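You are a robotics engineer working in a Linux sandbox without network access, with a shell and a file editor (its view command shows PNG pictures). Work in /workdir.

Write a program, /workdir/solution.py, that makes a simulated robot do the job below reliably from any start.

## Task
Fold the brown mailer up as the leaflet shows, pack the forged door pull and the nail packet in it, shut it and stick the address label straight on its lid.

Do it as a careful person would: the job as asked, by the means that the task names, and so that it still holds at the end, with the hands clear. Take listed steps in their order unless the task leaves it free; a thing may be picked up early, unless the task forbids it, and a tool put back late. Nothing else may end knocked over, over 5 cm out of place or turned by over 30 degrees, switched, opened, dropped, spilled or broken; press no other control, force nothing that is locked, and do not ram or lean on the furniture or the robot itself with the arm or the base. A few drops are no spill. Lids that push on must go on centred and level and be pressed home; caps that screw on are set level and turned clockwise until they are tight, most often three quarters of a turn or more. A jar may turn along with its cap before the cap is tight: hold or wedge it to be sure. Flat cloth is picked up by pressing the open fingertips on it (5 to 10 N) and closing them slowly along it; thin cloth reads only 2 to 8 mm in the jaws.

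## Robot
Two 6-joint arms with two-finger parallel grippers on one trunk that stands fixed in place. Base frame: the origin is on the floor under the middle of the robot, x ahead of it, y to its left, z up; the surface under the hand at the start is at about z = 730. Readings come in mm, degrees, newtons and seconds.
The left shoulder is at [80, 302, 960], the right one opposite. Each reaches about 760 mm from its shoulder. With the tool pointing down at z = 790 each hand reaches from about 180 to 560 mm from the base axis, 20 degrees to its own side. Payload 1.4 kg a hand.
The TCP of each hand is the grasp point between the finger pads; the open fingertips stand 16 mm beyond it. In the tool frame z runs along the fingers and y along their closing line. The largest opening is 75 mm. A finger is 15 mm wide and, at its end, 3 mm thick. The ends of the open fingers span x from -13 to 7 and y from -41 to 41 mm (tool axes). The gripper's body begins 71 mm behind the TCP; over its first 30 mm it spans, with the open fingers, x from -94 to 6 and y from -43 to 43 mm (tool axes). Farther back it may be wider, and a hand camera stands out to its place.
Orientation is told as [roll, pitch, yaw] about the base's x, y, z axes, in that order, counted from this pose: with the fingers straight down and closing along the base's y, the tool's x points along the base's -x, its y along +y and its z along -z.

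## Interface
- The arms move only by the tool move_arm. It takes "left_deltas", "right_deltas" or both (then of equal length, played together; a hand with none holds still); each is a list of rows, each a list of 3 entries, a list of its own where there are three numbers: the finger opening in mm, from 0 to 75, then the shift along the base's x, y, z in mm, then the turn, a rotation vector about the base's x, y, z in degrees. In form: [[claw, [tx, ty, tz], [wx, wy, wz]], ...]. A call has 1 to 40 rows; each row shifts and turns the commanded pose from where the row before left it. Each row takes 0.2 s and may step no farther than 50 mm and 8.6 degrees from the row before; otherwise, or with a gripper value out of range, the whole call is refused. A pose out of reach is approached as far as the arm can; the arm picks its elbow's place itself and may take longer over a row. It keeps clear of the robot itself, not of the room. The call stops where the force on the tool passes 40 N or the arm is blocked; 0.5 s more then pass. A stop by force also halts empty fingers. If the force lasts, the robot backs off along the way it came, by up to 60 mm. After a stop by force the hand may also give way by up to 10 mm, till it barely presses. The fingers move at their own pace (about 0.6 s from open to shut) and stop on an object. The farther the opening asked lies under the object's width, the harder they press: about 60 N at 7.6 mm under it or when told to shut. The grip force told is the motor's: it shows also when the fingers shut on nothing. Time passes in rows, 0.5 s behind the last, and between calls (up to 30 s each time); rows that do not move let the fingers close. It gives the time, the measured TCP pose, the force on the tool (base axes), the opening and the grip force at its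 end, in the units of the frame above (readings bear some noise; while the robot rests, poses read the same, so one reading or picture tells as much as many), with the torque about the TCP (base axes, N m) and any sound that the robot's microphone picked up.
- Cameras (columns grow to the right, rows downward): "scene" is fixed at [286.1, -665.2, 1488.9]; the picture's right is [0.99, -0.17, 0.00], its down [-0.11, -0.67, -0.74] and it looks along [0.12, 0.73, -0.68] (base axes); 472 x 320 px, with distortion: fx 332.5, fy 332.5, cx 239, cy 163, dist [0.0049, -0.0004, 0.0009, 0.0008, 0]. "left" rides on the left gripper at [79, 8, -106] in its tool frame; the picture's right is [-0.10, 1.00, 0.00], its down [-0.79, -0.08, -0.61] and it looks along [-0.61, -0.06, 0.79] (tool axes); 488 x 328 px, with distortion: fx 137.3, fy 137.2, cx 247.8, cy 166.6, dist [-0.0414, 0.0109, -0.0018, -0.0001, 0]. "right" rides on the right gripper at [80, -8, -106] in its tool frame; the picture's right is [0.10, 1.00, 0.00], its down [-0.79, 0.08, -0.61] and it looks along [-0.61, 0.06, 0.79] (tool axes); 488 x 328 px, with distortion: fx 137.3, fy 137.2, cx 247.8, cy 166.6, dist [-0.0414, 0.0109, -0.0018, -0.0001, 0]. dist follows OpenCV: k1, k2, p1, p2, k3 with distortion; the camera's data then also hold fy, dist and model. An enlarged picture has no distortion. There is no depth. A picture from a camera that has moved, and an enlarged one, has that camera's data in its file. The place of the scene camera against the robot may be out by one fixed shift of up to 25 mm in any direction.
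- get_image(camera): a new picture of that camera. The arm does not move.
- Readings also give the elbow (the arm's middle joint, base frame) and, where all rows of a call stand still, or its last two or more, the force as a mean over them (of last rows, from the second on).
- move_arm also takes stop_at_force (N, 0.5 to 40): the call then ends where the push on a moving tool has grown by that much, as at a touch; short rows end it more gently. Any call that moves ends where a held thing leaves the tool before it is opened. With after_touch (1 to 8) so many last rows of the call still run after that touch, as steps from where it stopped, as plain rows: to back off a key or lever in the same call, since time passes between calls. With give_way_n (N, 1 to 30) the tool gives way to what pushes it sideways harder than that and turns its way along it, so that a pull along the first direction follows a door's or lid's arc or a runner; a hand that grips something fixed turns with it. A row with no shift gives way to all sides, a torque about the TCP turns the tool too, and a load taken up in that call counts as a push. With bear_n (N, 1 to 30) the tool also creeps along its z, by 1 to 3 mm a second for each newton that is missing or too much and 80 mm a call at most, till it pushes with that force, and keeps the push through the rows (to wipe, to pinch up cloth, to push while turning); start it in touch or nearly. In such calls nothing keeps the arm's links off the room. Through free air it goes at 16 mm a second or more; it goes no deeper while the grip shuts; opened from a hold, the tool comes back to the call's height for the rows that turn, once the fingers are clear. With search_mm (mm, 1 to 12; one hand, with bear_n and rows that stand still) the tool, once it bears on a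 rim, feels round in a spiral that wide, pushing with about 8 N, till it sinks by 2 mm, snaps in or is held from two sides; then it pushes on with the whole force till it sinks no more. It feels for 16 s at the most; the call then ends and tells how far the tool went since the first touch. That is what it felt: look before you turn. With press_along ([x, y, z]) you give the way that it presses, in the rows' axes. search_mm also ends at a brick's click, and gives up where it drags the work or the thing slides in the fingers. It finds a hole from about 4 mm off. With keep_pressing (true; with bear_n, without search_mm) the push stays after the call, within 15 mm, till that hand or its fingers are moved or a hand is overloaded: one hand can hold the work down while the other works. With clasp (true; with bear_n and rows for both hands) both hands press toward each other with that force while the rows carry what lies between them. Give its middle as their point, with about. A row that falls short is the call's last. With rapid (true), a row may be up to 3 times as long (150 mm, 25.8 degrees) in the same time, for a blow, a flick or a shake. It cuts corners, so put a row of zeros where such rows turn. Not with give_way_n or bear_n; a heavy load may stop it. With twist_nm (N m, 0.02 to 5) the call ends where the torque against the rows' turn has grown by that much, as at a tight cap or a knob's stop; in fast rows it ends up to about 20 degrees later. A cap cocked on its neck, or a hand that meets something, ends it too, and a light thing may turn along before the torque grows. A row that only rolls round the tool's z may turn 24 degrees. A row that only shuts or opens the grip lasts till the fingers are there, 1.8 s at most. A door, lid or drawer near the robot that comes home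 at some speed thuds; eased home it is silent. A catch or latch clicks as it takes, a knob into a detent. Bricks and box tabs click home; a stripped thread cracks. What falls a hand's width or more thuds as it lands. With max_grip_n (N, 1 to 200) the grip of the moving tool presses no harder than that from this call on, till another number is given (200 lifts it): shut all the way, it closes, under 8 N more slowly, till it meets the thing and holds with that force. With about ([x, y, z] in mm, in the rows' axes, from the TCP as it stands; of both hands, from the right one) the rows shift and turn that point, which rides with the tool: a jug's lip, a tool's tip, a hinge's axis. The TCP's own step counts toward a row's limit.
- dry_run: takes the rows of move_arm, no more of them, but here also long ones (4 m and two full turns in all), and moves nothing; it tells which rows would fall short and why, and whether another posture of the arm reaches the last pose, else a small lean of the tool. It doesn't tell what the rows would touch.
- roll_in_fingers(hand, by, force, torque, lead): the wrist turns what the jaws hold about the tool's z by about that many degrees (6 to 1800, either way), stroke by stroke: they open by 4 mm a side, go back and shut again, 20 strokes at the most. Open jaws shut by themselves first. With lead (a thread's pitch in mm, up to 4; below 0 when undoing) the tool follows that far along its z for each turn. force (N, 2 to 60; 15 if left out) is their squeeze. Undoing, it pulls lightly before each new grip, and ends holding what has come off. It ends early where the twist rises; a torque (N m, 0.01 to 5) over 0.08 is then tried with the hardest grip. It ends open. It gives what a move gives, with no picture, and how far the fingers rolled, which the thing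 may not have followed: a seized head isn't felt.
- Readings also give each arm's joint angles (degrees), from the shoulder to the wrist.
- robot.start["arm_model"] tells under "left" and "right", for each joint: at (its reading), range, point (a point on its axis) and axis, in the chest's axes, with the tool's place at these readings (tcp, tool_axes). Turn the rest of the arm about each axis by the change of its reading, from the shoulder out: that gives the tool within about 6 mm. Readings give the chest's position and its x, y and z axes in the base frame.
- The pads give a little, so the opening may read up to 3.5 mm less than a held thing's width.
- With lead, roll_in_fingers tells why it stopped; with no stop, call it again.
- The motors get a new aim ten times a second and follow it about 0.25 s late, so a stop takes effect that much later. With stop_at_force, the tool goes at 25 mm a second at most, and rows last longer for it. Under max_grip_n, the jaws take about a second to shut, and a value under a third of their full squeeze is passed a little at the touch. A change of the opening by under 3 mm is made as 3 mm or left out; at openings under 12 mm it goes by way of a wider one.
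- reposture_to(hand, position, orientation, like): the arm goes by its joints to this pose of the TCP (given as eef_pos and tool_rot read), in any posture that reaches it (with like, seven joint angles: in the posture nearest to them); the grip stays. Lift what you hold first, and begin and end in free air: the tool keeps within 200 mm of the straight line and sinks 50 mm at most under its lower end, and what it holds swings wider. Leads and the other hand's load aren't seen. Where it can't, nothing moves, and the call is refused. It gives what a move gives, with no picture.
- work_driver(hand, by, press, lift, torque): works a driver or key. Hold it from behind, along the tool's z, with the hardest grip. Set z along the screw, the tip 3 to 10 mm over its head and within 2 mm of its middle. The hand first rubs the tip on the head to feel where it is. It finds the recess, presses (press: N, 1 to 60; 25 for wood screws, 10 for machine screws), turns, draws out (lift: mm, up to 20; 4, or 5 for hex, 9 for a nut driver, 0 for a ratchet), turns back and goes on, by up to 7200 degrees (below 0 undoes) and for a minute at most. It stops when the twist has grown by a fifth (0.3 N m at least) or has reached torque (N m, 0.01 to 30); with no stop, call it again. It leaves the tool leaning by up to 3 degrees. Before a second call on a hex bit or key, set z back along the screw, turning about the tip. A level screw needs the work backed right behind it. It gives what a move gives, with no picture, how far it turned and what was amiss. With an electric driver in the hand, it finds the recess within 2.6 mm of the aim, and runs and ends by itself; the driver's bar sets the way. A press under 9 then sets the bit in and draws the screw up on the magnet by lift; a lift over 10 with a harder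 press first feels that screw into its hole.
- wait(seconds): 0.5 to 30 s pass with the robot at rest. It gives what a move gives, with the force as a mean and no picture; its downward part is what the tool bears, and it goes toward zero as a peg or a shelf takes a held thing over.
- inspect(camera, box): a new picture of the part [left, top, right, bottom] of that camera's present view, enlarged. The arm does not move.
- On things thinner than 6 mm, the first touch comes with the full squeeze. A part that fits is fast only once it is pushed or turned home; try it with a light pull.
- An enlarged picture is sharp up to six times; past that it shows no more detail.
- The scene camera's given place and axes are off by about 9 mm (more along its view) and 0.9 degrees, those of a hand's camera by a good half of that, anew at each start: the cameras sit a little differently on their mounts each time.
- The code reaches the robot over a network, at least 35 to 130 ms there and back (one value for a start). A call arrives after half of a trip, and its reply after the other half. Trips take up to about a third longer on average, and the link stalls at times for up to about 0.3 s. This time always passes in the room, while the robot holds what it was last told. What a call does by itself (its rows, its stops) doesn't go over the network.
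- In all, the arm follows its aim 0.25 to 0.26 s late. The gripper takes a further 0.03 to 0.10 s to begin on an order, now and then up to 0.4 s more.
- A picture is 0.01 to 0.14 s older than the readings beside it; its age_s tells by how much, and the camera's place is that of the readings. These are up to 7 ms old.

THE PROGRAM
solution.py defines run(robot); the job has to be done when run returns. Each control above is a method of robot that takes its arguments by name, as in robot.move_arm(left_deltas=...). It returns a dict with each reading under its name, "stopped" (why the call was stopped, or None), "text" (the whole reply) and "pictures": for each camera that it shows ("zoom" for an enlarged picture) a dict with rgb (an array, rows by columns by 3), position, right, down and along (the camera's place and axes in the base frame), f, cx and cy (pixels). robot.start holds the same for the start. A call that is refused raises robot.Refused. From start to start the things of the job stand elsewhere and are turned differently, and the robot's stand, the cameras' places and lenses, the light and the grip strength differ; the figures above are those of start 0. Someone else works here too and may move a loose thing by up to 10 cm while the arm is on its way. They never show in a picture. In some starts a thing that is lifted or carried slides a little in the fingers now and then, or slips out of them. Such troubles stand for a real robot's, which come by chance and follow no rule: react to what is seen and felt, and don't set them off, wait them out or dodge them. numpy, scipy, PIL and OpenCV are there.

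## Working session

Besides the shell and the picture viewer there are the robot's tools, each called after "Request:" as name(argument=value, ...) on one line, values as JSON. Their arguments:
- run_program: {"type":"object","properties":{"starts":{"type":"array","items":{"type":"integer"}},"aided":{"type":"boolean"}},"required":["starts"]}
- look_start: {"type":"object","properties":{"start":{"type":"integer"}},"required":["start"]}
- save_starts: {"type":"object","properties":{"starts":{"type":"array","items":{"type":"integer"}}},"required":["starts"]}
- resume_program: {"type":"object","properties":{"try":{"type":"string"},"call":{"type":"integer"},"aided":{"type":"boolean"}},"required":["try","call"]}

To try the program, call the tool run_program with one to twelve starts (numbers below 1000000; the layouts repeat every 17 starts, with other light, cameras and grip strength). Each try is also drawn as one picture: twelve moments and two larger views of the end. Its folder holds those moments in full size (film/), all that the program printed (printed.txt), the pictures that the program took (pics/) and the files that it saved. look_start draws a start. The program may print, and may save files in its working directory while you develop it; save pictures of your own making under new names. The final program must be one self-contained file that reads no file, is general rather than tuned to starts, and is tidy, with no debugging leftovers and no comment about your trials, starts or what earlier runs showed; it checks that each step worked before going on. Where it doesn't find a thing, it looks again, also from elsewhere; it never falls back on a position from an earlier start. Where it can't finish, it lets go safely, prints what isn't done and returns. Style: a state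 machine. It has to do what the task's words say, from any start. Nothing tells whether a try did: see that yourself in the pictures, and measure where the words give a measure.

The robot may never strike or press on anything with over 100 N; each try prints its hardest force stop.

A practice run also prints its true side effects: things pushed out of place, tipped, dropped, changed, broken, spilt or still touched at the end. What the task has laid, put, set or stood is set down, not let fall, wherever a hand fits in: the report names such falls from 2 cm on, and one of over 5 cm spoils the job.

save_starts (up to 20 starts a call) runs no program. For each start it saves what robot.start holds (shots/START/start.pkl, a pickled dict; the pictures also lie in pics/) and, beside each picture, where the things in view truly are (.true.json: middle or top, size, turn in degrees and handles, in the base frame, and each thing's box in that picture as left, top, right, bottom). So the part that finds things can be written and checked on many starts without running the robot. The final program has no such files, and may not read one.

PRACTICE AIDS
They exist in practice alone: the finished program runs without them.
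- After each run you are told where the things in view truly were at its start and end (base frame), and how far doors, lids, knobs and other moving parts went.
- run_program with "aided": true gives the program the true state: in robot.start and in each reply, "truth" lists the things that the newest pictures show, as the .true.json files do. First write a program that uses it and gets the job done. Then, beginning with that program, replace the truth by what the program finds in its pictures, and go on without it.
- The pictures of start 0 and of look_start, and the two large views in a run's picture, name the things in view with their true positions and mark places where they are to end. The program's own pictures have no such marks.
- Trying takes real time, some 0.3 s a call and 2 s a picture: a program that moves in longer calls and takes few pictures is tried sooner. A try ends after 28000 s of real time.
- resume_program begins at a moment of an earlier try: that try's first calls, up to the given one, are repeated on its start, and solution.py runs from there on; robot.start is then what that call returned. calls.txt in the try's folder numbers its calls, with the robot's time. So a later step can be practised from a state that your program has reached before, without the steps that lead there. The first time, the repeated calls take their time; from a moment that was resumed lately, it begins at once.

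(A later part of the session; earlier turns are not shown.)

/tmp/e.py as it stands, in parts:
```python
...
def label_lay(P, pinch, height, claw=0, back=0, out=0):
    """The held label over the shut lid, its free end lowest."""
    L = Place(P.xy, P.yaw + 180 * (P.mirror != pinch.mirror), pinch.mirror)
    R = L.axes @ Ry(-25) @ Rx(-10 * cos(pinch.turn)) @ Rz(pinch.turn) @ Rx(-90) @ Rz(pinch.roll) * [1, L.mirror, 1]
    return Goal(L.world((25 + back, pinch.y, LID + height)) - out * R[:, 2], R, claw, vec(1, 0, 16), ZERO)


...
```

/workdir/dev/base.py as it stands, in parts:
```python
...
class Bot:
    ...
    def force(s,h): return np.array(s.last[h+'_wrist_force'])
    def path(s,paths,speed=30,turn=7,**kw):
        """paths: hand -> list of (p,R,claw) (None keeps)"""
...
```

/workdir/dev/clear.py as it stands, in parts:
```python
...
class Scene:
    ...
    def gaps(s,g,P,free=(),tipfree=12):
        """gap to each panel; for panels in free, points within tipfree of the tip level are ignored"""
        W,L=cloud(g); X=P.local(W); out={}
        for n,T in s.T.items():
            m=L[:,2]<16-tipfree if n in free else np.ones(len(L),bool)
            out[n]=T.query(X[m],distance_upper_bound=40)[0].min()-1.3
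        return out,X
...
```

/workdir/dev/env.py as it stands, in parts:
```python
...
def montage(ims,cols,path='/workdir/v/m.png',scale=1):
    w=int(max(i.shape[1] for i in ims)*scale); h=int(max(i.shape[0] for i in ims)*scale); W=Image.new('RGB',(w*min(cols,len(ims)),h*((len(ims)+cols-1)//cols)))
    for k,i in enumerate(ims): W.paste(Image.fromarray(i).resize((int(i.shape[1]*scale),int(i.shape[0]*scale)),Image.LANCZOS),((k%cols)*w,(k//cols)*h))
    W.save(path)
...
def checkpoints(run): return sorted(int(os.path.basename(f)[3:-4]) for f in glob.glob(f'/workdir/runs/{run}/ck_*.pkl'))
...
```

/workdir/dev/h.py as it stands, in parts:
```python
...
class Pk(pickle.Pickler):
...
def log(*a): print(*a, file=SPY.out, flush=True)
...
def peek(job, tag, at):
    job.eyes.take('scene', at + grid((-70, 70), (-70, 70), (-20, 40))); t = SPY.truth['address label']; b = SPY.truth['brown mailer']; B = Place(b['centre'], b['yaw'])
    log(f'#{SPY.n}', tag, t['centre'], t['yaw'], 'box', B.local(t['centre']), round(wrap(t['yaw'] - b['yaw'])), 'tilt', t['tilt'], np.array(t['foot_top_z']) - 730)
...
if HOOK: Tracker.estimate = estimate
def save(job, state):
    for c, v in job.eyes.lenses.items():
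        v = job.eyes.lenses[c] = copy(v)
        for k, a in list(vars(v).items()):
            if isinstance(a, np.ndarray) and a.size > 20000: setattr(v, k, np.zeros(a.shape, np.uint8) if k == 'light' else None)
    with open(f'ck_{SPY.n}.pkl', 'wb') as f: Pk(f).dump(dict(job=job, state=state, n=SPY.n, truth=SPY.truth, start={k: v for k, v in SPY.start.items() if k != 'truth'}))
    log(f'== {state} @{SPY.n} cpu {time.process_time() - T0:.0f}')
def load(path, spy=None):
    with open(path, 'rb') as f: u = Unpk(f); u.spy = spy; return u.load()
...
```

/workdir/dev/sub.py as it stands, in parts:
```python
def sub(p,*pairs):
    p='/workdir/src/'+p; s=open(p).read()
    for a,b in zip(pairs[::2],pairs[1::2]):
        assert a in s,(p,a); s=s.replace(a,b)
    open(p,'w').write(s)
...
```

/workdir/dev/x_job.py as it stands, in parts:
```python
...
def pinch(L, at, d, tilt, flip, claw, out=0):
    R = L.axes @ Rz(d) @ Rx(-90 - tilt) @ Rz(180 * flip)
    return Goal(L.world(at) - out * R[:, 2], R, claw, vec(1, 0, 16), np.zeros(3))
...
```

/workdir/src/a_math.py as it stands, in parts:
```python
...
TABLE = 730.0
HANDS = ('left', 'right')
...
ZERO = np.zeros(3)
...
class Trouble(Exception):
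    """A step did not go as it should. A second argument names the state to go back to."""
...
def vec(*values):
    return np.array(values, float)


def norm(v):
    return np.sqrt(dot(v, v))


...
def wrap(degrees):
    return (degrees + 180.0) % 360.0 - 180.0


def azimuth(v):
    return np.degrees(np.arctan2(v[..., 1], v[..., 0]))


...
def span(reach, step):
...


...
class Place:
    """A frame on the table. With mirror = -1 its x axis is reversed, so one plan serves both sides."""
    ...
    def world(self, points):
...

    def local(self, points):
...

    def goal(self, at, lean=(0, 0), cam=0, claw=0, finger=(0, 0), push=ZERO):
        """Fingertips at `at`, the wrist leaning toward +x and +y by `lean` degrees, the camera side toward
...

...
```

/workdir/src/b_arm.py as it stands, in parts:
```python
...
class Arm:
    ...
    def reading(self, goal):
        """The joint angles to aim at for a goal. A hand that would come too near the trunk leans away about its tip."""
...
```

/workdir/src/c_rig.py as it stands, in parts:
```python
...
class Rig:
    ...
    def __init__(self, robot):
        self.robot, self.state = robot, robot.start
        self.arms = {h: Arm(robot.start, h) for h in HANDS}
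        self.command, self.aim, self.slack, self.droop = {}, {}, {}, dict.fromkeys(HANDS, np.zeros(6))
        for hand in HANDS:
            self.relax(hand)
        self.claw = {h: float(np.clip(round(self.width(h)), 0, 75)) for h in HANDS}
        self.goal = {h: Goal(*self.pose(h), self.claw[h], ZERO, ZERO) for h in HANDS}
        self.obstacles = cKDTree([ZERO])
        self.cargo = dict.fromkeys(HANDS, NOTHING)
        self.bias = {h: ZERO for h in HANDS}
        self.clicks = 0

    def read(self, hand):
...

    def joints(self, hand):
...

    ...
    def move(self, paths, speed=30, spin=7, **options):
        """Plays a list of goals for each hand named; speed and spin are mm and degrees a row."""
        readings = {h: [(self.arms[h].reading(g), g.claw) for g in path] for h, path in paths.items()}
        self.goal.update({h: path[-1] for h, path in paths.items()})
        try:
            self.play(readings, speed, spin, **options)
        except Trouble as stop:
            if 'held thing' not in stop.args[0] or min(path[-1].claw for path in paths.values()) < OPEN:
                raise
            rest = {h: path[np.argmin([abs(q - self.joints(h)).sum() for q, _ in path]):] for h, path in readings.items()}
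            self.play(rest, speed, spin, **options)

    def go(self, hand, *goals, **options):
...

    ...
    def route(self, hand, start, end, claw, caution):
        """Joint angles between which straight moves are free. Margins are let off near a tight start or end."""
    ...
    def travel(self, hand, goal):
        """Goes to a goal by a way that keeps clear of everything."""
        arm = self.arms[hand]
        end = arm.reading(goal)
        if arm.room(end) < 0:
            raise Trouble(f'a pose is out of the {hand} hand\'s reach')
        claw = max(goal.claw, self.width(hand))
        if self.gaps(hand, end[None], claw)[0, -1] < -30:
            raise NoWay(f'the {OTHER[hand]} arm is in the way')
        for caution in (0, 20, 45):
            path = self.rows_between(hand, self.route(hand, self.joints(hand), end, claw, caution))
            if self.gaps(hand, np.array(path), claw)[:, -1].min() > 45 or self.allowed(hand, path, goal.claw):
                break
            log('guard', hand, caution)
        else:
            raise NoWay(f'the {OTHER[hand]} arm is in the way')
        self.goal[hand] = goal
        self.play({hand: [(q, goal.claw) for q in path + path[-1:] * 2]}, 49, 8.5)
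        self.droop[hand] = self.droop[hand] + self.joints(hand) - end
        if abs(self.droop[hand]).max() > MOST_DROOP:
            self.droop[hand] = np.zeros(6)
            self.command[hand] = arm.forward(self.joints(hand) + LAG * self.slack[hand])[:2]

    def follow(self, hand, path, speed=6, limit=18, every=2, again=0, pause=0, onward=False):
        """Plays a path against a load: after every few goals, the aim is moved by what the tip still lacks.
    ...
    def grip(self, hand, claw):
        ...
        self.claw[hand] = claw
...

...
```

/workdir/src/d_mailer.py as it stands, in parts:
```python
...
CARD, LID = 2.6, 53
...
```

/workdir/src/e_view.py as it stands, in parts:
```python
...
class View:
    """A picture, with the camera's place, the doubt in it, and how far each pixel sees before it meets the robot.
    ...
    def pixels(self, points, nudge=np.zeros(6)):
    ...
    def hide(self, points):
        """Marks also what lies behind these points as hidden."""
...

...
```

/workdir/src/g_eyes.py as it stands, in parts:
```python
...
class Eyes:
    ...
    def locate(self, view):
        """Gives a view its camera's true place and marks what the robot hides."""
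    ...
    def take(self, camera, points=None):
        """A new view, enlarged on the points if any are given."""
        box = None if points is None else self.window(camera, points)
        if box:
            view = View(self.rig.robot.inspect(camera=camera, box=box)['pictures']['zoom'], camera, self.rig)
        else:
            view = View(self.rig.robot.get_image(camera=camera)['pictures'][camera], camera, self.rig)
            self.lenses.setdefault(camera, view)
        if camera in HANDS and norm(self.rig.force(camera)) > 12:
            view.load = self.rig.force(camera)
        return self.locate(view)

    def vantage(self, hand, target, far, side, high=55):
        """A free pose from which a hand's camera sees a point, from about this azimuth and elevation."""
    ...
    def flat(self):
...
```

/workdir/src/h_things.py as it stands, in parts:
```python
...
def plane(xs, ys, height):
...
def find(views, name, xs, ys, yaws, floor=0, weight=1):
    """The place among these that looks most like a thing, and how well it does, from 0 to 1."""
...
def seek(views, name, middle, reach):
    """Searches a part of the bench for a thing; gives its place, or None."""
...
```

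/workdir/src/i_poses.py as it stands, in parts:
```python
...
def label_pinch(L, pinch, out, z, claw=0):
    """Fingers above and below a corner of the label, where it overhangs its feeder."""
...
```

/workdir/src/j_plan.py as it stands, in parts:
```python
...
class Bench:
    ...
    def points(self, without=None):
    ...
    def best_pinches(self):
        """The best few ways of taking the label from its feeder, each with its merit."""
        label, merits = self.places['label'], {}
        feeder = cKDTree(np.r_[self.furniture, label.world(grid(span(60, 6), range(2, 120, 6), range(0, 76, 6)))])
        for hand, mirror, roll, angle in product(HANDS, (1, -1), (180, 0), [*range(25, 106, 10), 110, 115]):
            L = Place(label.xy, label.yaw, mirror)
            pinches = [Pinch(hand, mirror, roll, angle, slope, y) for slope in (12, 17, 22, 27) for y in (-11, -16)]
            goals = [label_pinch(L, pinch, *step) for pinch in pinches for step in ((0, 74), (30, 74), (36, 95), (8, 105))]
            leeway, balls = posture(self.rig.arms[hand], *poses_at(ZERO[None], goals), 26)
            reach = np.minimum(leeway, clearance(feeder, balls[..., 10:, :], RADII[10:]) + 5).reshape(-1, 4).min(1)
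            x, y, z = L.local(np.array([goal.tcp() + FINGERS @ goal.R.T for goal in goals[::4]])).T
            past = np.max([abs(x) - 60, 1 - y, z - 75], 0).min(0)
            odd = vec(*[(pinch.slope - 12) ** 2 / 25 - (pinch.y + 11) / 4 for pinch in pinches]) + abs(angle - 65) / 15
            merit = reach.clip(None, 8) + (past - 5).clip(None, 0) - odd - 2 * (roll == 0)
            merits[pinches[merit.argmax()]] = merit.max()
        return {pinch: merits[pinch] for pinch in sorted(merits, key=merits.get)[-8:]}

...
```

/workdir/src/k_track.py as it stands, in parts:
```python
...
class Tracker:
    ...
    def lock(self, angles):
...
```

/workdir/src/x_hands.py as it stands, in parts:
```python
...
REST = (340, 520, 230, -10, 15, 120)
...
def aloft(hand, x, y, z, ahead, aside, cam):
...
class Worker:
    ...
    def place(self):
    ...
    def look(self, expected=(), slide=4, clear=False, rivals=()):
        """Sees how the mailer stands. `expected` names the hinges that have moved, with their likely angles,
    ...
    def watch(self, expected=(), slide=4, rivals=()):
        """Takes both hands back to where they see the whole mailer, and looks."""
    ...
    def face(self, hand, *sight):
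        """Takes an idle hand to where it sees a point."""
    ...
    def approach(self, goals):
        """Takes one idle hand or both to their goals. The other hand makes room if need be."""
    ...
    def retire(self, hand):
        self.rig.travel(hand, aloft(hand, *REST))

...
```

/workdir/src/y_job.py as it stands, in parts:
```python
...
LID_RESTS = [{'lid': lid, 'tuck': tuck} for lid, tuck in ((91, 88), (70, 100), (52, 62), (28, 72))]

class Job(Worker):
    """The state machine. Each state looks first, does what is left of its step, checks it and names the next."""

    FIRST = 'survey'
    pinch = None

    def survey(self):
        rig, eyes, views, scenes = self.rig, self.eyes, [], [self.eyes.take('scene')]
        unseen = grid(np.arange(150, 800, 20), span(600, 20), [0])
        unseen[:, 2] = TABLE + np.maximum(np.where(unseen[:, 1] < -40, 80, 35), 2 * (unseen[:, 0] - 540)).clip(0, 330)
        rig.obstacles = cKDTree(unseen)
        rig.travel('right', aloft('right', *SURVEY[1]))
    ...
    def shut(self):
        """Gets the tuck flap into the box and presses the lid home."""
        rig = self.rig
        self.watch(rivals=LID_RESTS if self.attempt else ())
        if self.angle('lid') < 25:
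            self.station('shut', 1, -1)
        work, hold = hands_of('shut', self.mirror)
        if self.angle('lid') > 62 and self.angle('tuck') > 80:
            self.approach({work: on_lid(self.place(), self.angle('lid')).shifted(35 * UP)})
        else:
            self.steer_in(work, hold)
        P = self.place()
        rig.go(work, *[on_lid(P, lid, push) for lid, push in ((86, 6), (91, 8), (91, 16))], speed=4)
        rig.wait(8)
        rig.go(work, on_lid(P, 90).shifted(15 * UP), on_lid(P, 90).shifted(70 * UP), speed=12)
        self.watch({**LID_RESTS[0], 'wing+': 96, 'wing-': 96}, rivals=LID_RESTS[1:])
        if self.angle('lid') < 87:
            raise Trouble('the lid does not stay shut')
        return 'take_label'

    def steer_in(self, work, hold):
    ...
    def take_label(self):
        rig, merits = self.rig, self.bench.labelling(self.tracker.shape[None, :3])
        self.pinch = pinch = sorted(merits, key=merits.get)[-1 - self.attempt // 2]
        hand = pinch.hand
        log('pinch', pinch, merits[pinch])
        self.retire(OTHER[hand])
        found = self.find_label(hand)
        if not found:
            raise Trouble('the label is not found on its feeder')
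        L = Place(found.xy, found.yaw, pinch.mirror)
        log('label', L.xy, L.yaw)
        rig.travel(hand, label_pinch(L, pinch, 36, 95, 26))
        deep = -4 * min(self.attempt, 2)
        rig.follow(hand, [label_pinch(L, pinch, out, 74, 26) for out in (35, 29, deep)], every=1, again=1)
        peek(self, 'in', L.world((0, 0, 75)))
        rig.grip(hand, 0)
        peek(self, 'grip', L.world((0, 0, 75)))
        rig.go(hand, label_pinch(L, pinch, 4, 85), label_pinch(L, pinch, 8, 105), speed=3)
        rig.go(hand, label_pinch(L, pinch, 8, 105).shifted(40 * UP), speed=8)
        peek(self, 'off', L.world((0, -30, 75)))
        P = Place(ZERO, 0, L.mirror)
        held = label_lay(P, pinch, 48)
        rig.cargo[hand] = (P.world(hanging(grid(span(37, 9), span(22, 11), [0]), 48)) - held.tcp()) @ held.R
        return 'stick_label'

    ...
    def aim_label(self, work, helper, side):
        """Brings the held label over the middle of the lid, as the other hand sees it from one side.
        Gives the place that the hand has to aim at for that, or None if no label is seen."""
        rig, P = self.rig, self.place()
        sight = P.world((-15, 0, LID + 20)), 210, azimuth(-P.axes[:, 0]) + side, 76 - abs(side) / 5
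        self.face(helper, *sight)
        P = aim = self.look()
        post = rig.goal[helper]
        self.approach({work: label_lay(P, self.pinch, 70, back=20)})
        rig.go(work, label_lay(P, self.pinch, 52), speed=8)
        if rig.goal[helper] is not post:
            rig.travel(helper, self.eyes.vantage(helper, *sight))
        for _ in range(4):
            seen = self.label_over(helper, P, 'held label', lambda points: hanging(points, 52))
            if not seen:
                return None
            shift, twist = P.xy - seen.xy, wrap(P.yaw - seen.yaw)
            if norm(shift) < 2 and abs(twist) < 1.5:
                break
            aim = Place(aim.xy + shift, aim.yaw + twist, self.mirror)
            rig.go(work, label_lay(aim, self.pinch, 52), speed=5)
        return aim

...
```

```bash
cd /workdir; export OMP_NUM_THREADS=1; python3 - <<'E'
import pickle
L=pickle.load(open('/workdir/runs/097_start28/log.pkl','rb'))
print([(l['n'],l['cam']) for l in L if 735<l['n']<750 or 780<l['n']<795])
E
./pv 097_start28 3 0.75 737-746 784-793; sed -n 20,77p src/h_things.py
```

```text
[(738, 'left'), (740, 'left'), (746, 'scene'), (748, 'scene'), (785, 'left'), (787, 'left'), (793, 'scene')]
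THINGS['boxed pull'] = THINGS['pull']._replace(patches=[patch._replace(mix=(0, -2, -2)) for patch in THINGS['pull'].patches])


def mosaic(views, points):
    """Brightness, redness and yellowness against the wood's at these points: the median of the views that see them."""
    layers = []
    for view in views:
        seen = sample(np.dstack([view.light, view.red, view.yellow, view.depth]), view.pixels(points))
        sight = view.position - points
        far = norm(sight)
        good = (seen[..., 3] > far) & (far < 650) & (sight[..., 2] > 0.3 * far)
        layers.append(np.where(good[..., None], seen[..., :3] - view.wood, np.nan))
    layers = np.sort(layers, 0)
    count = np.isfinite(layers).sum(0)
    return np.take_along_axis(layers, np.stack([(count - 1) // 2, count // 2]), 0).mean(0)


def plane(xs, ys, height):
    return grid(xs, ys, [TABLE]).reshape(len(xs), len(ys), 3) + np.multiply.outer(height, UP)


def open_bench(views, xs, ys):
    """From 0 to 1: how far what lies round each of these points looks like the bench or like card."""
    light, red, yellow = np.moveaxis(mosaic(views, plane(xs, ys, 0)), -1, 0)
    plain = (red + yellow > -0.06) & (red < 0.16) & (light > -1.1) & (light < 0.3)
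    share, seen = (ndimage.gaussian_filter(1.0 * cells, 40 / (xs[1] - xs[0])) for cells in (plain, np.isfinite(light)))
    return np.clip((share / seen.clip(0.01) - 0.45) / 0.25, 0, 1)


def without_lows(image, window):
    """An image with its gaps at 0, and cut off a little under its local median: a shadow makes no contrast."""
    seen = np.isfinite(image)
    levels = np.where(seen, image, np.median(image[seen]) if seen.any() else 0) * 20 + 128
    usual = (cv2.medianBlur(levels.clip(0, 255).astype(np.uint8), min(window, 199) | 1) - 128.0) / 20
    return np.where(seen, np.maximum(image, usual - 0.45), 0).astype(np.float32)


def find(views, name, xs, ys, yaws, floor=0, weight=1):
    """The place among these that looks most like a thing, and how well it does, from 0 to 1."""
    patches, strict, cell = THINGS[name].patches, THINGS[name].strict, xs[1] - xs[0]
    images = [mosaic(views, plane(xs, ys, floor + patch.middle[2])) @ patch.mix for patch in patches]
    scores, weakest = np.zeros((len(yaws), len(xs), len(ys))), np.ones((len(yaws), len(xs), len(ys)))
    for patch, image in zip(patches, images):
        offsets = span(norm(vec(*patch.middle[:2])) + norm(vec(*patch.half)) + patch.radius + 12, cell)
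        seen, image = np.isfinite(image).astype(np.float32), without_lows(image, len(offsets))
        for score, least, yaw in zip(scores, weakest, yaws):
            local = (plane(offsets, offsets, 0) @ Rz(yaw) - patch.middle)[..., :2]
            beyond = abs(local) - patch.half
            outside = norm(beyond.clip(0)) + beyond.max(-1).clip(None, 0) - patch.radius
            band = outside * np.exp(-0.5 * (outside / (1.5 + cell)) ** 2)
            side = np.where(beyond[..., 0] > beyond[..., 1], local[..., 0] > 0, 2 + (local[..., 1] > 0))
            for k in patch.sides:
                kernels = [(sign * band * (side == k)).clip(0).astype(np.float32) for sign in (-1, 1)]
                (inner, a), (outer, b) = ([cv2.filter2D(values, -1, kernel / kernel.sum(), borderType=cv2.BORDER_CONSTANT)
                                           for values in (image, seen)] for kernel in kernels)
                contrast, share = np.tanh(inner / a.clip(0.01) - outer / b.clip(0.01)), np.minimum(a, b)
                score += contrast * share
                np.minimum(least, 0.5 + (contrast - 0.5) * share, out=least)
```

View /workdir/v/m.png

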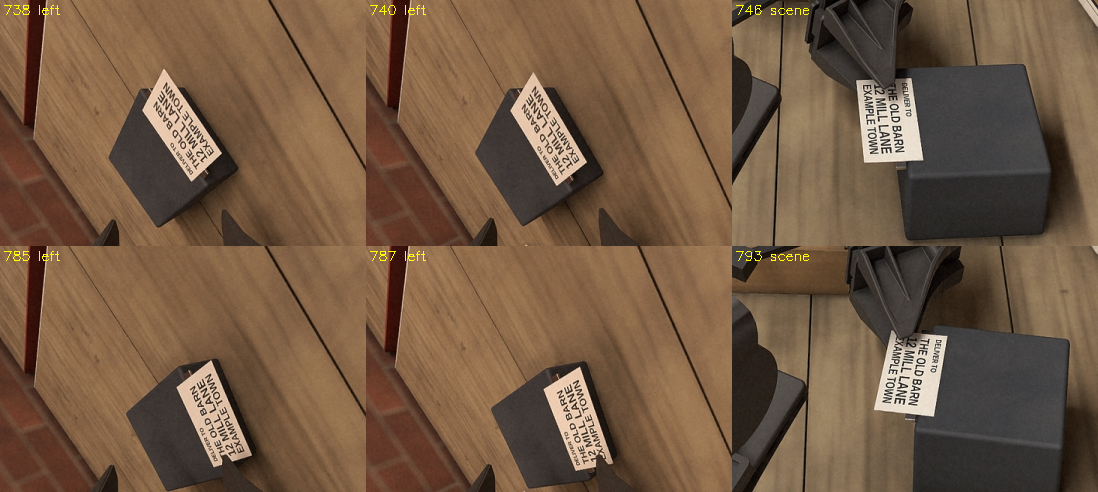

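```bash
cd /workdir; export OMP_NUM_THREADS=1; cat dev/tv.py | head -20 | cut -c1-220; cat dev/env.py | head -30 | cut -c1-200; sed -n 3,69p src/e_view.py | grep -n "def \|class " ; sed -n 28,72p src/g_eyes.py
```

```text
"""python3 dev/tv.py RUN n[:t] ... : draws the fitted (or, with :t, true) shape on the three views of looks"""
import sys; ARGS=sys.argv[1:]; sys.argv=sys.argv[:1]
exec(open('/workdir/dev/track.py').read())
run=ARGS[0]; K,views,eyes=looks_of(run); ims=[]
try: C={o['n']:o for o in pickle.load(open(f'/workdir/v/chain_{run}.pkl','rb'))}
except Exception: C={}
for a in ARGS[1:]:
    n=int(a.split(':')[0]); k=[k for k in K if k['n']==n][0]; V=views(k); shape=k['true'] if ':t' in a else C.get(n,k)['got']
    fit=Fit(V,shape,np.zeros(len(AT)),6)
    for v,nd,m in zip(V,fit.nudges,fit.matches):
        if os.environ.get('CAMS') and v.camera[0] not in os.environ['CAMS']: continue
        uv=v.pixels(placed(shape,RIM_PANEL,RIM),nd); uv=uv[(abs(uv)<900).all(1)]; lo,hi=uv.min(0).clip(0)-8,np.minimum(uv.max(0),v.light.shape[::-1])+8; c,h=(lo+hi)/2,max((hi-lo)/[1.33,1])/2; up=180/h
        M=np.array([[up,0,240-up*c[0]],[0,up,180-up*c[1]]]); im=cv2.warpAffine(np.dstack([(v.card.clip(0,1)*255).astype(np.uint8)]*3) if ':c' in a else v.rgb,M,(480,360),flags=cv2.INTER_CUBIC); e=edges_of(v,shape)
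        for p,b in zip(v.pixels(placed(shape,RIM_PANEL[e.index],e.flat),nd),e.backed): cv2.circle(im,tuple(np.rint(M@[*p,1]).astype(int)),1,(0,255,255) if b else (0,255,0),-1)
        cv2.putText(im,a+' '+v.camera,(3,14),0,.5,(255,255,0),1); ims.append(im)
montage(ims,int(os.environ.get('COLS',3)))
"""offline environment: exec this"""
import pickle, json, glob, os, sys, time
for f in sorted(glob.glob('/workdir/src/*.py')): exec(compile(open(f).read(), f, 'exec'))
from PIL import Image, ImageDraw
np.set_printoptions(precision=1, suppress=True, linewidth=200)
def start_of(n): return pickle.load(open(f'/workdir/shots/{n}/start.pkl','rb'))
def truth_of(n):
    T={}
    for c in ['scene','left','right']:
        for t in json.load(open(f'/workdir/shots/{n}/pics/000_{c}.true.json'))['things']: T[t['name']]=t
    return T
def montage(ims,cols,path='/workdir/v/m.png',scale=1):
    w=int(max(i.shape[1] for i in ims)*scale); h=int(max(i.shape[0] for i in ims)*scale); W=Image.new('RGB',(w*min(cols,len(ims)),h*((len(ims)+cols-1)//cols)))
    for k,i in enumerate(ims): W.paste(Image.fromarray(i).resize((int(i.shape[1]*scale),int(i.shape[0]*scale)),Image.LANCZOS),((k%cols)*w,(k//cols)*h))
    W.save(path)
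class Fake:
    def __init__(s,start): s.start=start
def survey_log(n): return pickle.load(open(glob.glob(f'/workdir/runs/07[23]_start{n}/log.pkl')[0],'rb'))
SURVEYED=[n for n in range(17) if n!=9]
def views_of(L,rig,eyes):
    V=[]
    for l in L: rig.state=l['state']; V.append(eyes.locate(View(l['pic'],l['cam'],rig)))
    return V
def draw(view,shape,nudge=np.zeros(6),pairs=None,text='',up=1,img=None):
    im=cv2.resize(view.rgb if img is None else img,None,fx=up,fy=up,interpolation=cv2.INTER_CUBIC); e=edges_of(view,shape); uv=view.pixels(placed(shape,RIM_PANEL[e.index],e.flat),nudge)
    for p,b in zip(uv,e.backed): cv2.circle(im,tuple(np.rint((p+.5)*up-.5).astype(int)),int(up>1),(0,255,255) if b else (0,255,0),-1)
    if pairs is not None:
        for p in pairs[1]:
            if np.isfinite(p).all(): cv2.circle(im,tuple(np.rint((p+.5)*up-.5).astype(int)),0,(255,0,0),-1)
    cv2.putText(im,text,(3,14),0,.5,(255,255,0),1); return im
6:class View:
10:    def __init__(self, picture, camera, rig):
26:    def pixels(self, points, nudge=np.zeros(6)):
35:    def rays(self, pixels):
39:    def mask(self, centres, radii):
47:    def hide(self, points):
53:    def tint(self, wood):
62:def sample(image, pixels):
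        if view.camera == 'scene':
            return doubt
        arm = self.rig.arms[view.camera]
        _, _, A, P = arm.forward(view.joints)
        slack = abs(arm.errors[PLAY]) * (abs(arm.torques(view.joints)[0]) < 0.08)
        joints = vec(0.05, 0.06, 0.06, 0.12, 0.12, 0.25) * (3 if view.load.any() else 1) + slack
        moves = np.c_[np.radians(np.cross(A, view.position - P)), A] * joints[:, None]
        return doubt + moves.T @ moves

    def locate(self, view):
        """Gives a view its camera's true place and marks what the robot hides."""
        view.position, view.axes = self.camera_pose(view, self.unknowns)
        view.doubt = self.looseness(view)
        centres, radii = [], []
        for hand, (q, width) in view.arms.items():
            arm = self.rig.arms[hand]
            q = arm.bent(q, arm.errors, view.load if hand == view.camera else ZERO)
            P = arm.forward(q)[3]
            centres += [arm.cover(q, width), np.linspace(P[1], P[2], 7), np.linspace(P[2], P[3], 7)]
            radii += [RADII + (2 if hand == view.camera else 6), np.full(14, 48)]
        centres, radii = np.concatenate(centres), np.concatenate(radii)
        apart = norm(centres - view.position) > radii + 45
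        view.mask(centres[apart], radii[apart])
        if view.camera not in self.wood:
            self.wood[view.camera] = self.wood_colour([view], BENCH)
        view.tint(self.wood[view.camera])
        return view

    @staticmethod
    def wood_colour(views, points):
        colours = np.concatenate([sample(np.dstack([view.red, view.yellow, view.depth]), view.pixels(points))
                                  for view in views])
        colours = colours[(colours[:, 2] > 9000) & (colours[:, 1] > 0.1), :2]
        if len(colours) < 20:
            return vec(0.16, 0.26)
        near = norm(colours[::7, None] - colours) < 0.02
        return colours[near[near.sum(1).argmax()]].mean(0)

    def window(self, camera, points):
        """The part of a camera's present view that holds these points, or None if that is nearly all of it."""
        view = copy(self.lenses[camera])
        if camera in HANDS:
            view.joints = self.rig.joints(camera)
        view.position, view.axes = self.camera_pose(view, self.unknowns)
        size = vec(*view.light.shape[::-1])
```

```bash
cd /workdir; export OMP_NUM_THREADS=1; grep -n "def looks_of" -A14 dev/track.py | cut -c1-240; head -8 dev/track.py | cut -c1-200; ls -la runs/097_start28/*.pkl | awk '{print $5,$9}' | tail -8
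```

```text
3:def looks_of(run):
4-    K=pickle.load(open(f'/workdir/runs/{run}/looks.pkl','rb')); L={l['n']:l for l in pickle.load(open(f'/workdir/runs/{run}/log.pkl','rb'))}
5-    job=load(f'/workdir/runs/{run}/ck_{checkpoints(run)[1]}.pkl')['job']; rig,eyes=job.rig,job.eyes
6-    t=L[max(n for n in L if n<=checkpoints(run)[1])]['all']['brown mailer']; gauge=Place(t['centre'],t['yaw']),Place(eyes.flat(),eyes.flat()[2])
7-    for k in K: k['true']=true_shape(L[k['n']]['all'],gauge)
8-    def views(k):
9-        eyes.adopt(k['unknowns']); eyes.wood=k['wood']; V=[]
10-        for j,load_ in enumerate(k['loads']):
11-            l=L[k['n']-len(k['loads'])+1+j]; rig.state=l['state']; v=View(l['pic'],l['cam'],rig); v.load=load_; V.append(eyes.locate(v))
12-        return V
13-    return K,views,eyes
14-def diff(a,b): return np.r_[(a-b)[:2],wrap(a-b)[2:]]
15-def show(d,lim=4): return f'({d[0]:.1f},{d[1]:.1f},{d[2]:.1f}) '+' '.join(f"{''.join(w[0] for w in n.split())}{n[-1] if n[-1] in '+-' else n[1]}{d[AT[n]]:.0f}" for n in NAMES[1:] if abs(d[AT[n]])>lim)
16-def chain(run,lo=0,hi=9999,verbose=False):
17-    K,views,eyes=looks_of(run); T=Tracker(eyes); last=None; out=[]
"""offline tracker test: python3 dev/track.py RUN [from to] ; env V=1 prints every look"""
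exec(open('/workdir/dev/env.py').read())
def looks_of(run):
    K=pickle.load(open(f'/workdir/runs/{run}/looks.pkl','rb')); L={l['n']:l for l in pickle.load(open(f'/workdir/runs/{run}/log.pkl','rb'))}
    job=load(f'/workdir/runs/{run}/ck_{checkpoints(run)[1]}.pkl')['job']; rig,eyes=job.rig,job.eyes
    t=L[max(n for n in L if n<=checkpoints(run)[1])]['all']['brown mailer']; gauge=Place(t['centre'],t['yaw']),Place(eyes.flat(),eyes.flat()[2])
    for k in K: k['true']=true_shape(L[k['n']]['all'],gauge)
    def views(k):
92276712 runs/097_start28/ck_782.pkl
92277995 runs/097_start28/ck_798.pkl
92271220 runs/097_start28/ck_831.pkl
92271234 runs/097_start28/ck_842.pkl
92271976 runs/097_start28/ck_849.pkl
118191966 runs/097_start28/log.pkl
56210 runs/097_start28/looks.pkl
885166 runs/097_start28/moves.pkl
```

```bash
cd /workdir; export OMP_NUM_THREADS=1; df -h /workdir | tail -1; cat > dev/lt.py <<'E'
"""label finding: estimate against truth (gauge by the blank)"""
import sys; ARGS=sys.argv[1:]; sys.argv=sys.argv[:1]
exec(open('/workdir/dev/track.py').read())
def label_views(run):
    f=f'/workdir/v/lab_{run}.pkl'
    if not os.path.exists(f):
        LOG=pickle.load(open(f'/workdir/runs/{run}/log.pkl','rb')); L={l['n']:l for l in LOG}; cks=checkpoints(run)
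        job=load(f'/workdir/runs/{run}/ck_{cks[1]}.pkl')['job']; rig,eyes=job.rig,job.eyes
        t=L[max(n for n in L if n<=cks[1])]['all']['brown mailer']; A,B=Place(t['centre'],t['yaw']),Place(eyes.flat(),eyes.flat()[2])
        pics=[l for l in LOG if l['tag']=='take_label']; out=None
        if pics:
            hand=[l for l in pics if l['cam']!='scene'][:2]; V=[]
            for l in hand: rig.state=l['state']; V.append(eyes.locate(View(l['pic'],l['cam'],rig)))
            t=hand[0]['all']['address label']; out=V,Place(B.world(A.local(t['centre'])),t['yaw']+B.yaw-A.yaw),job.bench.places['label'],vec(*t['centre'])
        with open(f,'wb') as o: Pk(o).dump(out)
    return load(f)
if __name__=='__main__':
  for run in ARGS:
    got=label_views(run)
    if not got: continue
    V,T,S,raw=got; e=lambda p: f'{T.local(p.origin)[:2]} {wrap(p.yaw-T.yaw):.0f}'
    print(run,'survey',e(S),'near',e(seek(V,'label',S.xy,(140,140))),'cam',*[T.local(v.position).round() for v in V],'gauge',(T.xy-raw[:2]).round())
E
python3 dev/lt.py 097_start{28,18,21,30,36,27,37,46,41}; python3 - <<'E'
exec(open('/workdir/dev/env.py').read())
import io
j=load('/workdir/runs/097_start28/ck_849.pkl')['job']
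def size(o):
    b=io.BytesIO(); Pk(b).dump(o); return len(b.getvalue())//1000
print({k:size(v) for k,v in vars(j.eyes).items() if k!='rig' and size(v)>200},{k:size(v) for k,v in vars(j.rig).items() if size(v)>200})
E
```

```text
/dev/vda        252G   25G   58G  30% /
097_start28 survey [-2.6  0.6] 2 near [-1.7 -1.4] 0 cam [ -79. -123.  261.] [ -69. -132.  256.] gauge [ 1. -2.]
097_start18 survey [-1.5  0.8] 1 near [ 1.5 -2.1] 2 cam [-136.  -31.  248.] [-131.  -43.  249.] gauge [12.  0.]
097_start21 survey [-2.6 -1.1] 3 near [-5.8 -7.4] 3 cam [-151.  -68.  230.] [-164.  -38.  233.] gauge [5. 0.]
097_start30 survey [-3.2 -2. ] 1 near [-1.2 -1.1] 1 cam [ -73. -116.  253.] [-97. -62. 271.] gauge [-8. -8.]
097_start36 survey [-1.2 -0.9] 2 near [ 0.2 -0.5] 3 cam [-168.  -45.  234.] [-165.  -60.  231.] gauge [-1.  4.]
097_start27 survey [-2.9 -2.2] 2 near [-3.1 -5.8] 1 cam [-171.  -35.  234.] [-168.  -41.  227.] gauge [-0.  0.]
097_start37 survey [-1.3  3.1] -0 near [-2.2  3.5] -0 cam [ -9. -68. 284.] [ 49. -49. 286.] gauge [-7. -1.]
097_start46 survey [-0.1  4.2] 2 near [-1.   4.5] 1 cam [ -4. -66. 294.] [ 52. -46. 291.] gauge [-6. -1.]
097_start41 survey [-1.3  2. ] 3 near [-1.1 -0. ] 1 cam [ -88. -109.  258.] [-108.  -93.  255.] gauge [-2.  1.]
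{'discord': 87768, 'lenses': 475} {'obstacles': 1744}
```

```bash
cd /workdir; export OMP_NUM_THREADS=1; grep -n "discord\|adopt(" src/*.py | cut -c1-170; cat > /tmp/t.py <<'E'
exec(open('/workdir/dev/env.py').read())
run='097_start28'
L={l['n']:l for l in pickle.load(open(f'/workdir/runs/{run}/log.pkl','rb'))}
job=load(f'/workdir/runs/{run}/ck_735.pkl')['job']; V=[]
for n in (738,740):
    job.rig.state=L[n]['state']; V.append(job.eyes.locate(View(L[n]['pic'],'left',job.rig))); print(job.rig.force('left'), V[-1].position, V[-1].load)
last=job.bench.places['label']; p=seek(V,'label',last.xy,(140,140)); print(p.xy,p.yaw,last.xy)
m=job.tracker.points()
for v in V: v.hide(np.r_[[ZERO], m[m[:, 2] > TABLE + 8]])
p=seek(V,'label',last.xy,(140,140)); print(p.xy,p.yaw)
E
python3 /tmp/t.py; sed -n 10,25p src/e_view.py; grep -n "def camera_pose" -A12 src/g_eyes.py
```

```text
src/g_eyes.py:15:        self.rig, self.wood, self.discord, self.lenses = rig, {}, {}, {}
src/g_eyes.py:150:                self.discord[view] = miss @ weight @ miss
src/g_eyes.py:151:                weight /= np.sqrt(1 + self.discord[view] / 10) if step else 1
src/g_eyes.py:154:        self.adopt(self.unknowns)
src/g_eyes.py:157:    def adopt(self, unknowns):
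src/g_eyes.py:174:        prior, sightings, self.discord = np.linalg.inv(covariance), {}, {}
src/g_eyes.py:185:        agreeing = Counter(view.camera for view in sightings if self.discord[view] < 20)
src/g_eyes.py:189:        self.adopt(USUAL.copy())
[-8.9  9.4 -0.6] [ 368.8 -198.2  991.4] [0. 0. 0.]
[ 8.5 -8.7  0.1] [ 360.3 -208.8  985.8] [0. 0. 0.]
[ 494. -269.] -87.0 [ 496. -268.]
[ 494. -269.] -87.0
    A nudge is a shift and a turn of the camera."""

    def __init__(self, picture, camera, rig):
        self.camera, self.rgb = camera, picture['rgb']
        self.focus, self.centre = vec(picture['f'], picture.get('fy', picture['f'])), vec(picture['cx'], picture['cy'])
        self.distortion = vec(*picture.get('dist', [0] * 5))
        self.position, self.axes = vec(*picture['position']), vec(picture['right'], picture['down'], picture['along']).T
        if camera in HANDS:
            p, R = rig.read(camera)
            self.joints, self.position, self.axes = rig.joints(camera), (self.position - p) @ R, R.T @ self.axes
        self.mount = self.position, turn(turn_of(self.axes))
        self.arms = {h: (rig.joints(h), rig.width(h)) for h in HANDS}
        self.load = ZERO
        self.doubt = self.depth = self.card = self.wood = None
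        red, green, blue = np.log(cv2.GaussianBlur(self.rgb.astype(np.float32), (0, 0), 0.8) + 2).transpose(2, 0, 1)
        self.light, self.red, self.yellow = (red + green) / 2, red - green, green - blue
18:    def camera_pose(self, view, unknowns):
19-        errors, (position, axes) = unknowns[..., PART[view.camera]], view.mount
20-        if view.camera == 'scene':
21-            return position + errors[..., :3], turn(errors[..., 3:]) @ axes
22-        p, R = self.rig.arms[view.camera].truly(view.joints, errors, view.load)
23-        return p + apply(R, position + errors[..., MOUNT][..., :3]), R @ turn(errors[..., MOUNT][..., 3:]) @ axes
24-
25-    def looseness(self, view):
26-        """The doubt that stays in a camera's place: the play in its arm's joints, and their give under a load."""
27-        doubt = np.diag([0.35] * 3 + [0.04] * 3) ** 2
28-        if view.camera == 'scene':
29-            return doubt
30-        arm = self.rig.arms[view.camera]
```

```bash
cd /workdir; export OMP_NUM_THREADS=1; sed -n '/== stick_label/,$p' runs/097_start21/trace.txt | sed -E 's/ fe\+.*ERR/ ERR/' | cut -c1-120 | head -9; cat > /tmp/t.py <<'E'
exec(open('/workdir/dev/env.py').read())
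job=load('/workdir/runs/097_start21/ck_750.pkl')['job']; rig=job.rig; job.mirror=-1; P=job.place(); arm=rig.arms['left']
print('start',rig.joints('left'),rig.gaps('left',rig.joints('left')[None],0))
for g in (label_lay(P,job.pinch,70,back=20),label_lay(P,job.pinch,70,back=90)):
    end=arm.reading(g); print('end',end,rig.gaps('left',end[None],0))
    print(rig.gaps('left',np.linspace(rig.joints('left'),end,8),0).min(0))
    try: print(len(rig.route('left',rig.joints('left'),end,0,0)))
    except Trouble as t: print(t)
E
python3 /tmp/t.py
```

```text
== stick_label @750 cpu 418
guard right 0
guard right 20
753 1600s move_arm aim_label:706/face:78 lF[ 2 -4 -3] g0.0 rF[-1 -1  2] g75.0  
TROUBLE stick_label NoWay('no free way for the left hand')
754 1625s move_arm step:784/let_go:90 lF[ 0 -1 -1] g0.0 rF[-4 -6 -2] g75.0  
== stick_label @754 cpu 448
755 1626s move_arm aim_label:706/face:78 lF[ 1 -1 -1] g0.0 rF[-4 -6 -1] g75.0  
TROUBLE stick_label NoWay('no free way for the left hand')
start [ 65.2  62.5  70.5 -21.6 127.6 106.3] [[  5.7  26.2  44.7 111.2  23.3 264.7 140.6]]
end [  9.3  18.7 152.1 -42.4  45.4  57.8] [[ 16.9  19.4  50.  100.7  26.4  56.5 552.3]]
[  5.7  -7.6  33.6  88.   23.3  56.5 140.6]
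3
end [ -6.2  16.3 149.4 -23.5  34.   40.5] [[ 19.6  19.4  50.  100.8  24.4  55.5 618.6]]
[  5.7 -11.8  27.5  73.2  23.3  55.5 140.6]
4
```

```bash
cd /workdir; export OMP_NUM_THREADS=1; cat > /tmp/e.py <<'E'
exec(open('/workdir/dev/sub.py').read())
sub('y_job.py', '''        sight = P.world((-15, 0, LID + 20)), 210, azimuth(-P.axes[:, 0]) + side, 76 - abs(side) / 5
        self.face(helper, *sight)
        P = aim = self.look()
        post = rig.goal[helper]
        self.approach({work: label_lay(P, self.pinch, 70, back=20)})
        rig.go(work, label_lay(P, self.pinch, 52), speed=8)
        if rig.goal[helper] is not post:
            rig.travel(helper, self.eyes.vantage(helper, *sight))
''', '''        self.approach({work: label_lay(P, self.pinch, 70, back=60)})
        self.face(helper, P.world((-15, 0, LID + 20)), 210, azimuth(-P.axes[:, 0]) + side, 76 - abs(side) / 5)
        P = aim = self.look()
        rig.travel(work, label_lay(P, self.pinch, 70, back=20))
        rig.go(work, label_lay(P, self.pinch, 52), speed=8)
''',
'''        rig.follow(hand, [label_pinch(L, pinch, out, 74, 26) for out in (35, 29, deep)], every=1, again=1)
        peek(self, 'in', L.world((0, 0, 75)))
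        rig.grip(hand, 0)
''', '''        rig.follow(hand, [label_pinch(L, pinch, out, 75, 26) for out in (35, 29, deep)], every=1, again=1)
        peek(self, 'in', L.world((0, 0, 75)))
        if rig.grip(hand, 0) > 2.5:
            rig.grip(hand, 26)
            rig.go(hand, label_pinch(L, pinch, 36, 75, 26), speed=6)
            raise Trouble('the jaws have shut on the feeder')
''', "        deep = -4 * min(self.attempt, 2)\n", "        deep = (0, -4, 3, -7, 0)[self.attempt]\n",
'''            raise Trouble('the lid does not stay shut')
''', '''            raise Trouble('the lid does not stay shut')
        self.tracker.lock(SHUT)
''',
"        self.watch({**LID_RESTS[0], 'wing+': 96, 'wing-': 96}, rivals=LID_RESTS[1:])", "        self.watch(SHUT, rivals=LID_RESTS[1:])",
"\n\n\nclass Job", "\nSHUT = {**LID_RESTS[0], 'wing+': 96, 'wing-': 96}\n\n\nclass Job")
sub('x_hands.py', "        self.rig.travel(hand, aloft(hand, *REST))", "        rest = aloft(hand, *REST)\n        self.rig.travel(hand, rest._replace(claw=0) if len(self.rig.cargo[hand]) else rest)")
sub('j_plan.py', "reach.clip(None, 8) + (past", "reach.clip(None, 6) + 2 + (past", "(pinch.slope - 12) ** 2 / 25", "0.5 * (pinch.slope - 12)", "((0, 74), (30, 74), (36, 95)", "((0, 75), (30, 75), (36, 95)")
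sub('c_rig.py', "        self.clicks = 0\n", "        self.in_air = dict.fromkeys(HANDS, True)\n        self.clicks = 0\n",
"        self.goal.update({h: path[-1] for h, path in paths.items()})\n", "        self.goal.update({h: path[-1] for h, path in paths.items()})\n        self.in_air.update(dict.fromkeys(paths, False))\n",
"        self.goal[hand] = goal\n", "        self.goal[hand], self.in_air[hand] = goal, True\n")
sub('g_eyes.py', "if camera in HANDS and norm(self.rig.force(camera)) > 12:", "if camera in HANDS and not self.rig.in_air[camera] and norm(self.rig.force(camera)) > 12:")
E
python3 /tmp/e.py; sed -i 's/^def save(job, state):$/def save(job, state):\n    job.eyes.discord = {}/; s/^            if not hasattr(job, .unsure.): job.unsure = False$/            if not hasattr(job.rig, "in_air"): job.rig.in_air = dict.fromkeys(HANDS, False)\n            if job.bench: job.bench.pinches = job.bench.best_pinches()/' dev/h.py
for s in 18 37 27 28 46 41; do ls runs/097_start$s/ck_*.pkl | sort -t_ -k3 -n | sed '1,2d' | head -n -8 | xargs rm -f; done
sed -n '/seen held/,$p' runs/097_start36/trace.txt | sed -E 's/ fe\+.*ERR/ ERR/' | cut -c1-120 | tail -9; sed -n 217,326p src/x_hands.py; grep -v "move_arm" runs/097_start33/trace.txt | cut -c1-150 | sed -n 2,12p
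```

```text
782 1654s move_arm stick_label:729/aim_label:710 lF[0 1 4] g12.5 rF[ 2  1 -1] g74.6  
seen held label [ 16.4 -51.9   0. ] 3.0 0.15
#784 seen [351.0, 56.0, 813.0] -93.0 box [-16.5 -25.7  83. ] -4 tilt 80 [ 50. 117.]
786 1674s move_arm stick_label:731/retire:190 lF[ 1 -1 -3] g75.0 rF[ 1  1 -1] g74.6  
787 1678s move_arm views_of:208/face:78 lF[ 1  1 -2] g75.0 rF[6 1 0] g74.6  
789 1680s move_arm views_of:208/face:78 lF[ 1  1 -1] g75.0 rF[-6  0 -1] g74.6  
TROUBLE stick_label Trouble('the label is lost', 'give_up')
791 1683s move_arm step:784/let_go:90 lF[ 1  1 -2] g75.0 rF[-7  0 -1] g74.6  
== give_up @791 cpu 499

    def in_box(self, place):
        return self.angle('outer*') > 45 and (abs(self.place().local(place.origin)[:2]) < (85, 54)).all()

    def seek_in_box(self, hand, name):
        P = self.place()
        front, floor = SIDE[hand] * (P.yaw - 90), P.world(grid((-95, 95), (-65, 65), [0]))
        views = self.views_of(hand, P.origin, 240, (front - 30, front + 30), floor, 80)
        xs, ys = (at + span(105, 1.5) for at in P.xy)
        inside = (abs(P.local(plane(xs, ys, 0))[..., :2]) < (62, 42)).all(-1)
        place, score = find(views, 'boxed ' + name, xs, ys, np.arange(0, 180, 2.5), CARD, inside)
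        log('boxed', name, P.local(place.origin), wrap(2 * (place.yaw - P.yaw)) / 2, round(score, 2), Place(SPY.truth['brown mailer']['centre'], SPY.truth['brown mailer']['yaw']).local(SPY.truth[{'pull': 'forged door pull', 'packet': 'nail packet'}[name]]['centre']))
        return place if score > THINGS[name].least else None

    def spot(self, name):
        """Finds a loose thing from close by: where it was last seen, in the box, or where a look all round shows it."""
        for where in ('near', 'box', 'all round', 'near'):
            last, place = self.bench.places[name], None
            hand = 'left' if last.xy[1] > -20 else 'right'
            if where == 'all round':
                place = seek([view for h in HANDS for y in (100, 350) for view in self.views_of(
                    h, vec(440, SIDE[h] * y, TABLE), 320, (160, 100))], name, *WHOLE_BENCH)
            elif self.in_box(last) or where == 'box' and self.angle('outer*') > 45:
                place = self.seek_in_box(hand, name)
            elif where == 'near':
                place = seek(self.views_of(hand, last.origin + 15 * UP, 200, (150, 100)), name, last.xy, (150, 150))
            if place:
                self.bench.places[name] = place
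                self.map_obstacles()
                if where != 'all round':
                    return hand, place
        raise Trouble(f'the {name} is not found')

    def grasp(self, hand, name, start, target):
        """The best way to take a thing at one place and set it down at another, as a function for the goals at
        each; or None. Only outside the box may the hand tilt across the thing."""
        packing, boxed = PACKING[name], (self.in_box(start), self.in_box(target))

        def ends(flip, cam, lean, tilt):
            def at(place, tilt, height):
                height += packing.width / 2 * sin(abs(tilt))
                return lambda z, claw=0: place.goal((0, 0, height + z), (lean, tilt), cam, claw)

            side = -1 if flip else 1
            return (at(Place(start.xy, start.yaw + flip), tilt + packing.dodge * boxed[0] * side * facing, packing.height + CARD * boxed[0]),
                    at(target, tilt * packing.round + packing.dodge * boxed[1], packing.height + CARD * boxed[1]))

        facing = np.sign(cos(start.yaw - self.place().yaw))
        options = grid((0, 180), (0, 180), span(40, 10), [0] if any(boxed) else span(36 if packing.round else 12, 12))
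        goals = [end(z) for option in options for end in ends(*option) for z in (0, 72)]
        leeway, balls = posture(self.rig.arms[hand], *poses_at(ZERO[None], goals), packing.width + 22)
        body, radii = balls[..., 10:, :], RADII[10:]
        room = np.min([leeway, clearance(self.rig.obstacles, body, radii) + 2, (body[..., 2] - radii).min(-1) - TABLE - 30],
                      0).reshape(-1, 4).min(1)
        best = (room.clip(None, 12) - abs(options[:, 2:]).sum(1) / 10).argmax()
        log('grasp', options[best], room[best])
        return ends(*options[best]) if room[best] > 0 else None

    def transfer(self, name, where):
        """Picks a loose thing up and sets it down at the place that `where` gives. If no grip serves both places,
        it is only brought nearer. Gives the hand that did it."""
        rig, width = self.rig, PACKING[name].width
        hand, found = self.spot(name)
        self.retire(OTHER[hand])
        self.map_obstacles(without=name)
        target = where()
        ends = self.grasp(hand, name, found, target)
        if not ends:
            target = self.bench.parking(name, self.tracker.points())
            ends = self.grasp(hand, name, found, target)
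        if not ends:
            raise Trouble(f'the {name} is out of reach')
        pick, lay = ends
        claw = width + (20 if self.in_box(found) else PACKING[name].spare)
        rig.travel(hand, pick(72, 75))
        again = seek([self.glance(hand)], name, found.xy, (110, 110))
        if again and norm(again.xy - found.xy) > 12 and not self.in_box(found):
            self.bench.places[name] = again
            raise Trouble(f'the {name} has been moved')
        rig.go(hand, pick(58, claw), pick(32, claw), speed=15)
        rig.go(hand, pick(0, claw), speed=10)
        if abs(rig.grip(hand, 0) - width) > 4:
            raise Trouble(f'the {name} is not in the jaws')
        rig.cargo[hand] = (outline_of(name, found)[::4] - pick(0).tcp()) @ pick(0).R
        try:
            rig.go(hand, pick(72), speed=15)
            rig.travel(hand, lay(72))
            rig.go(hand, lay(10), speed=10)
            self.set_down(hand, name, lay)
        except Trouble:
            self.bench.places[name] = Place(rig.tip(hand), found.yaw)
            if abs(rig.width(hand) - width) < 4:
                rig.go(hand, rig.goal[hand]._replace(p=rig.tip(hand) * [1, 1, 0] + pick(72).p * UP), speed=12)
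                rig.travel(hand, pick(72))
                rig.go(hand, pick(10), speed=10)
                self.set_down(hand, name, pick)
            rig.cargo[hand] = NOTHING
            raise
        return hand

    def set_down(self, hand, name, goal):
        rig, width = self.rig, PACKING[name].width
        rig.go(hand, goal(-1.5), speed=3)
        if abs(rig.width(hand) - width) > 4:
            raise Trouble(f'the {name} has slipped out of the jaws')
        rig.cargo[hand] = NOTHING
        self.bench.places[name] = Place(goal(0).p, azimuth(np.cross(goal(0).R[:, 1], UP)))
        rig.grip(hand, width + 13)
        rig.go(hand, goal(75, width + 13), speed=15)
== curl_lid @48 cpu 58
#54 watch (262,23,-64)  ERR [ 0.  -0.6 -0.1] 0.61 
grasp [180. 180.   0.   0.] 20.582218940077382
TROUBLE curl_lid Trouble('the packet has been moved')
== curl_lid @64 cpu 71
#70 watch (262,23,-64)  ERR [ 0.6 -0.5 -0. ] 0.63 
grasp [180. 180.   0.   0.] 20.582218940077382
TROUBLE curl_lid Trouble('the packet has been moved')
== curl_lid @80 cpu 87
#86 watch (262,23,-64)  ERR [ 0.3 -1.1 -0.2] 0.64 
grasp [180. 180.   0.   0.] 19.406674516184495
```

```bash
cd /workdir; export OMP_NUM_THREADS=1; cat > /tmp/t.py <<'E'
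exec(open('/workdir/dev/env.py').read())
run='097_start33'
LL=pickle.load(open(f'/workdir/runs/{run}/log.pkl','rb')); L={l['n']:l for l in LL}
job=load(f'/workdir/runs/{run}/ck_48.pkl')['job']; ims=[]
for n in [n for n in L if 54<n<=64]:
    job.rig.state=L[n]['state']; v=job.eyes.locate(View(L[n]['pic'],L[n]['cam'],job.rig)); last=job.bench.places['packet']
    xs,ys=(a+span(110,4) for a in last.xy); p,s=find([v],'packet',xs,ys,np.arange(0,180,7.5)); q=seek([v],'packet',last.xy,(110,110))
    xs,ys=(a+span(100,2) for a in last.xy); near=norm(plane(xs,ys,0)[...,:2]-last.xy)<12; p2,s2=find([v],'packet',xs,ys,last.yaw+span(9,3),weight=near)
    print(n,last.xy,last.yaw,'wide',p.xy,p.yaw,round(s,2),'seek',q and (q.xy,q.yaw),'near',p2.xy,round(s2,2)); im=v.rgb.copy()
    for pl,c in ((last,(0,255,0)),(q or p,(255,0,0))): cv2.polylines(im,[np.rint(v.pixels(pl.world(vec((-38,-18,18),(38,-18,18),(38,18,18),(-38,18,18))))).astype(np.int32)],True,c,1)
    ims.append(im)
montage(ims,3,scale=0.8)
E
python3 /tmp/t.py
```

```text
57 [254. 347.] 115.5 wide [254. 347.] 112.5 0.82 seek (array([255., 347.]), np.float64(114.5)) near [256. 347.] 0.86
59 [254. 347.] 115.5 wide [254. 347.] 112.5 0.81 seek (array([254., 346.]), np.float64(114.5)) near [254. 347.] 0.84
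62 [254. 347.] 115.5 wide [234. 363.] 0.0 0.74 seek (array([235., 363.]), np.float64(0.0)) near [256. 347.] 0.75
```

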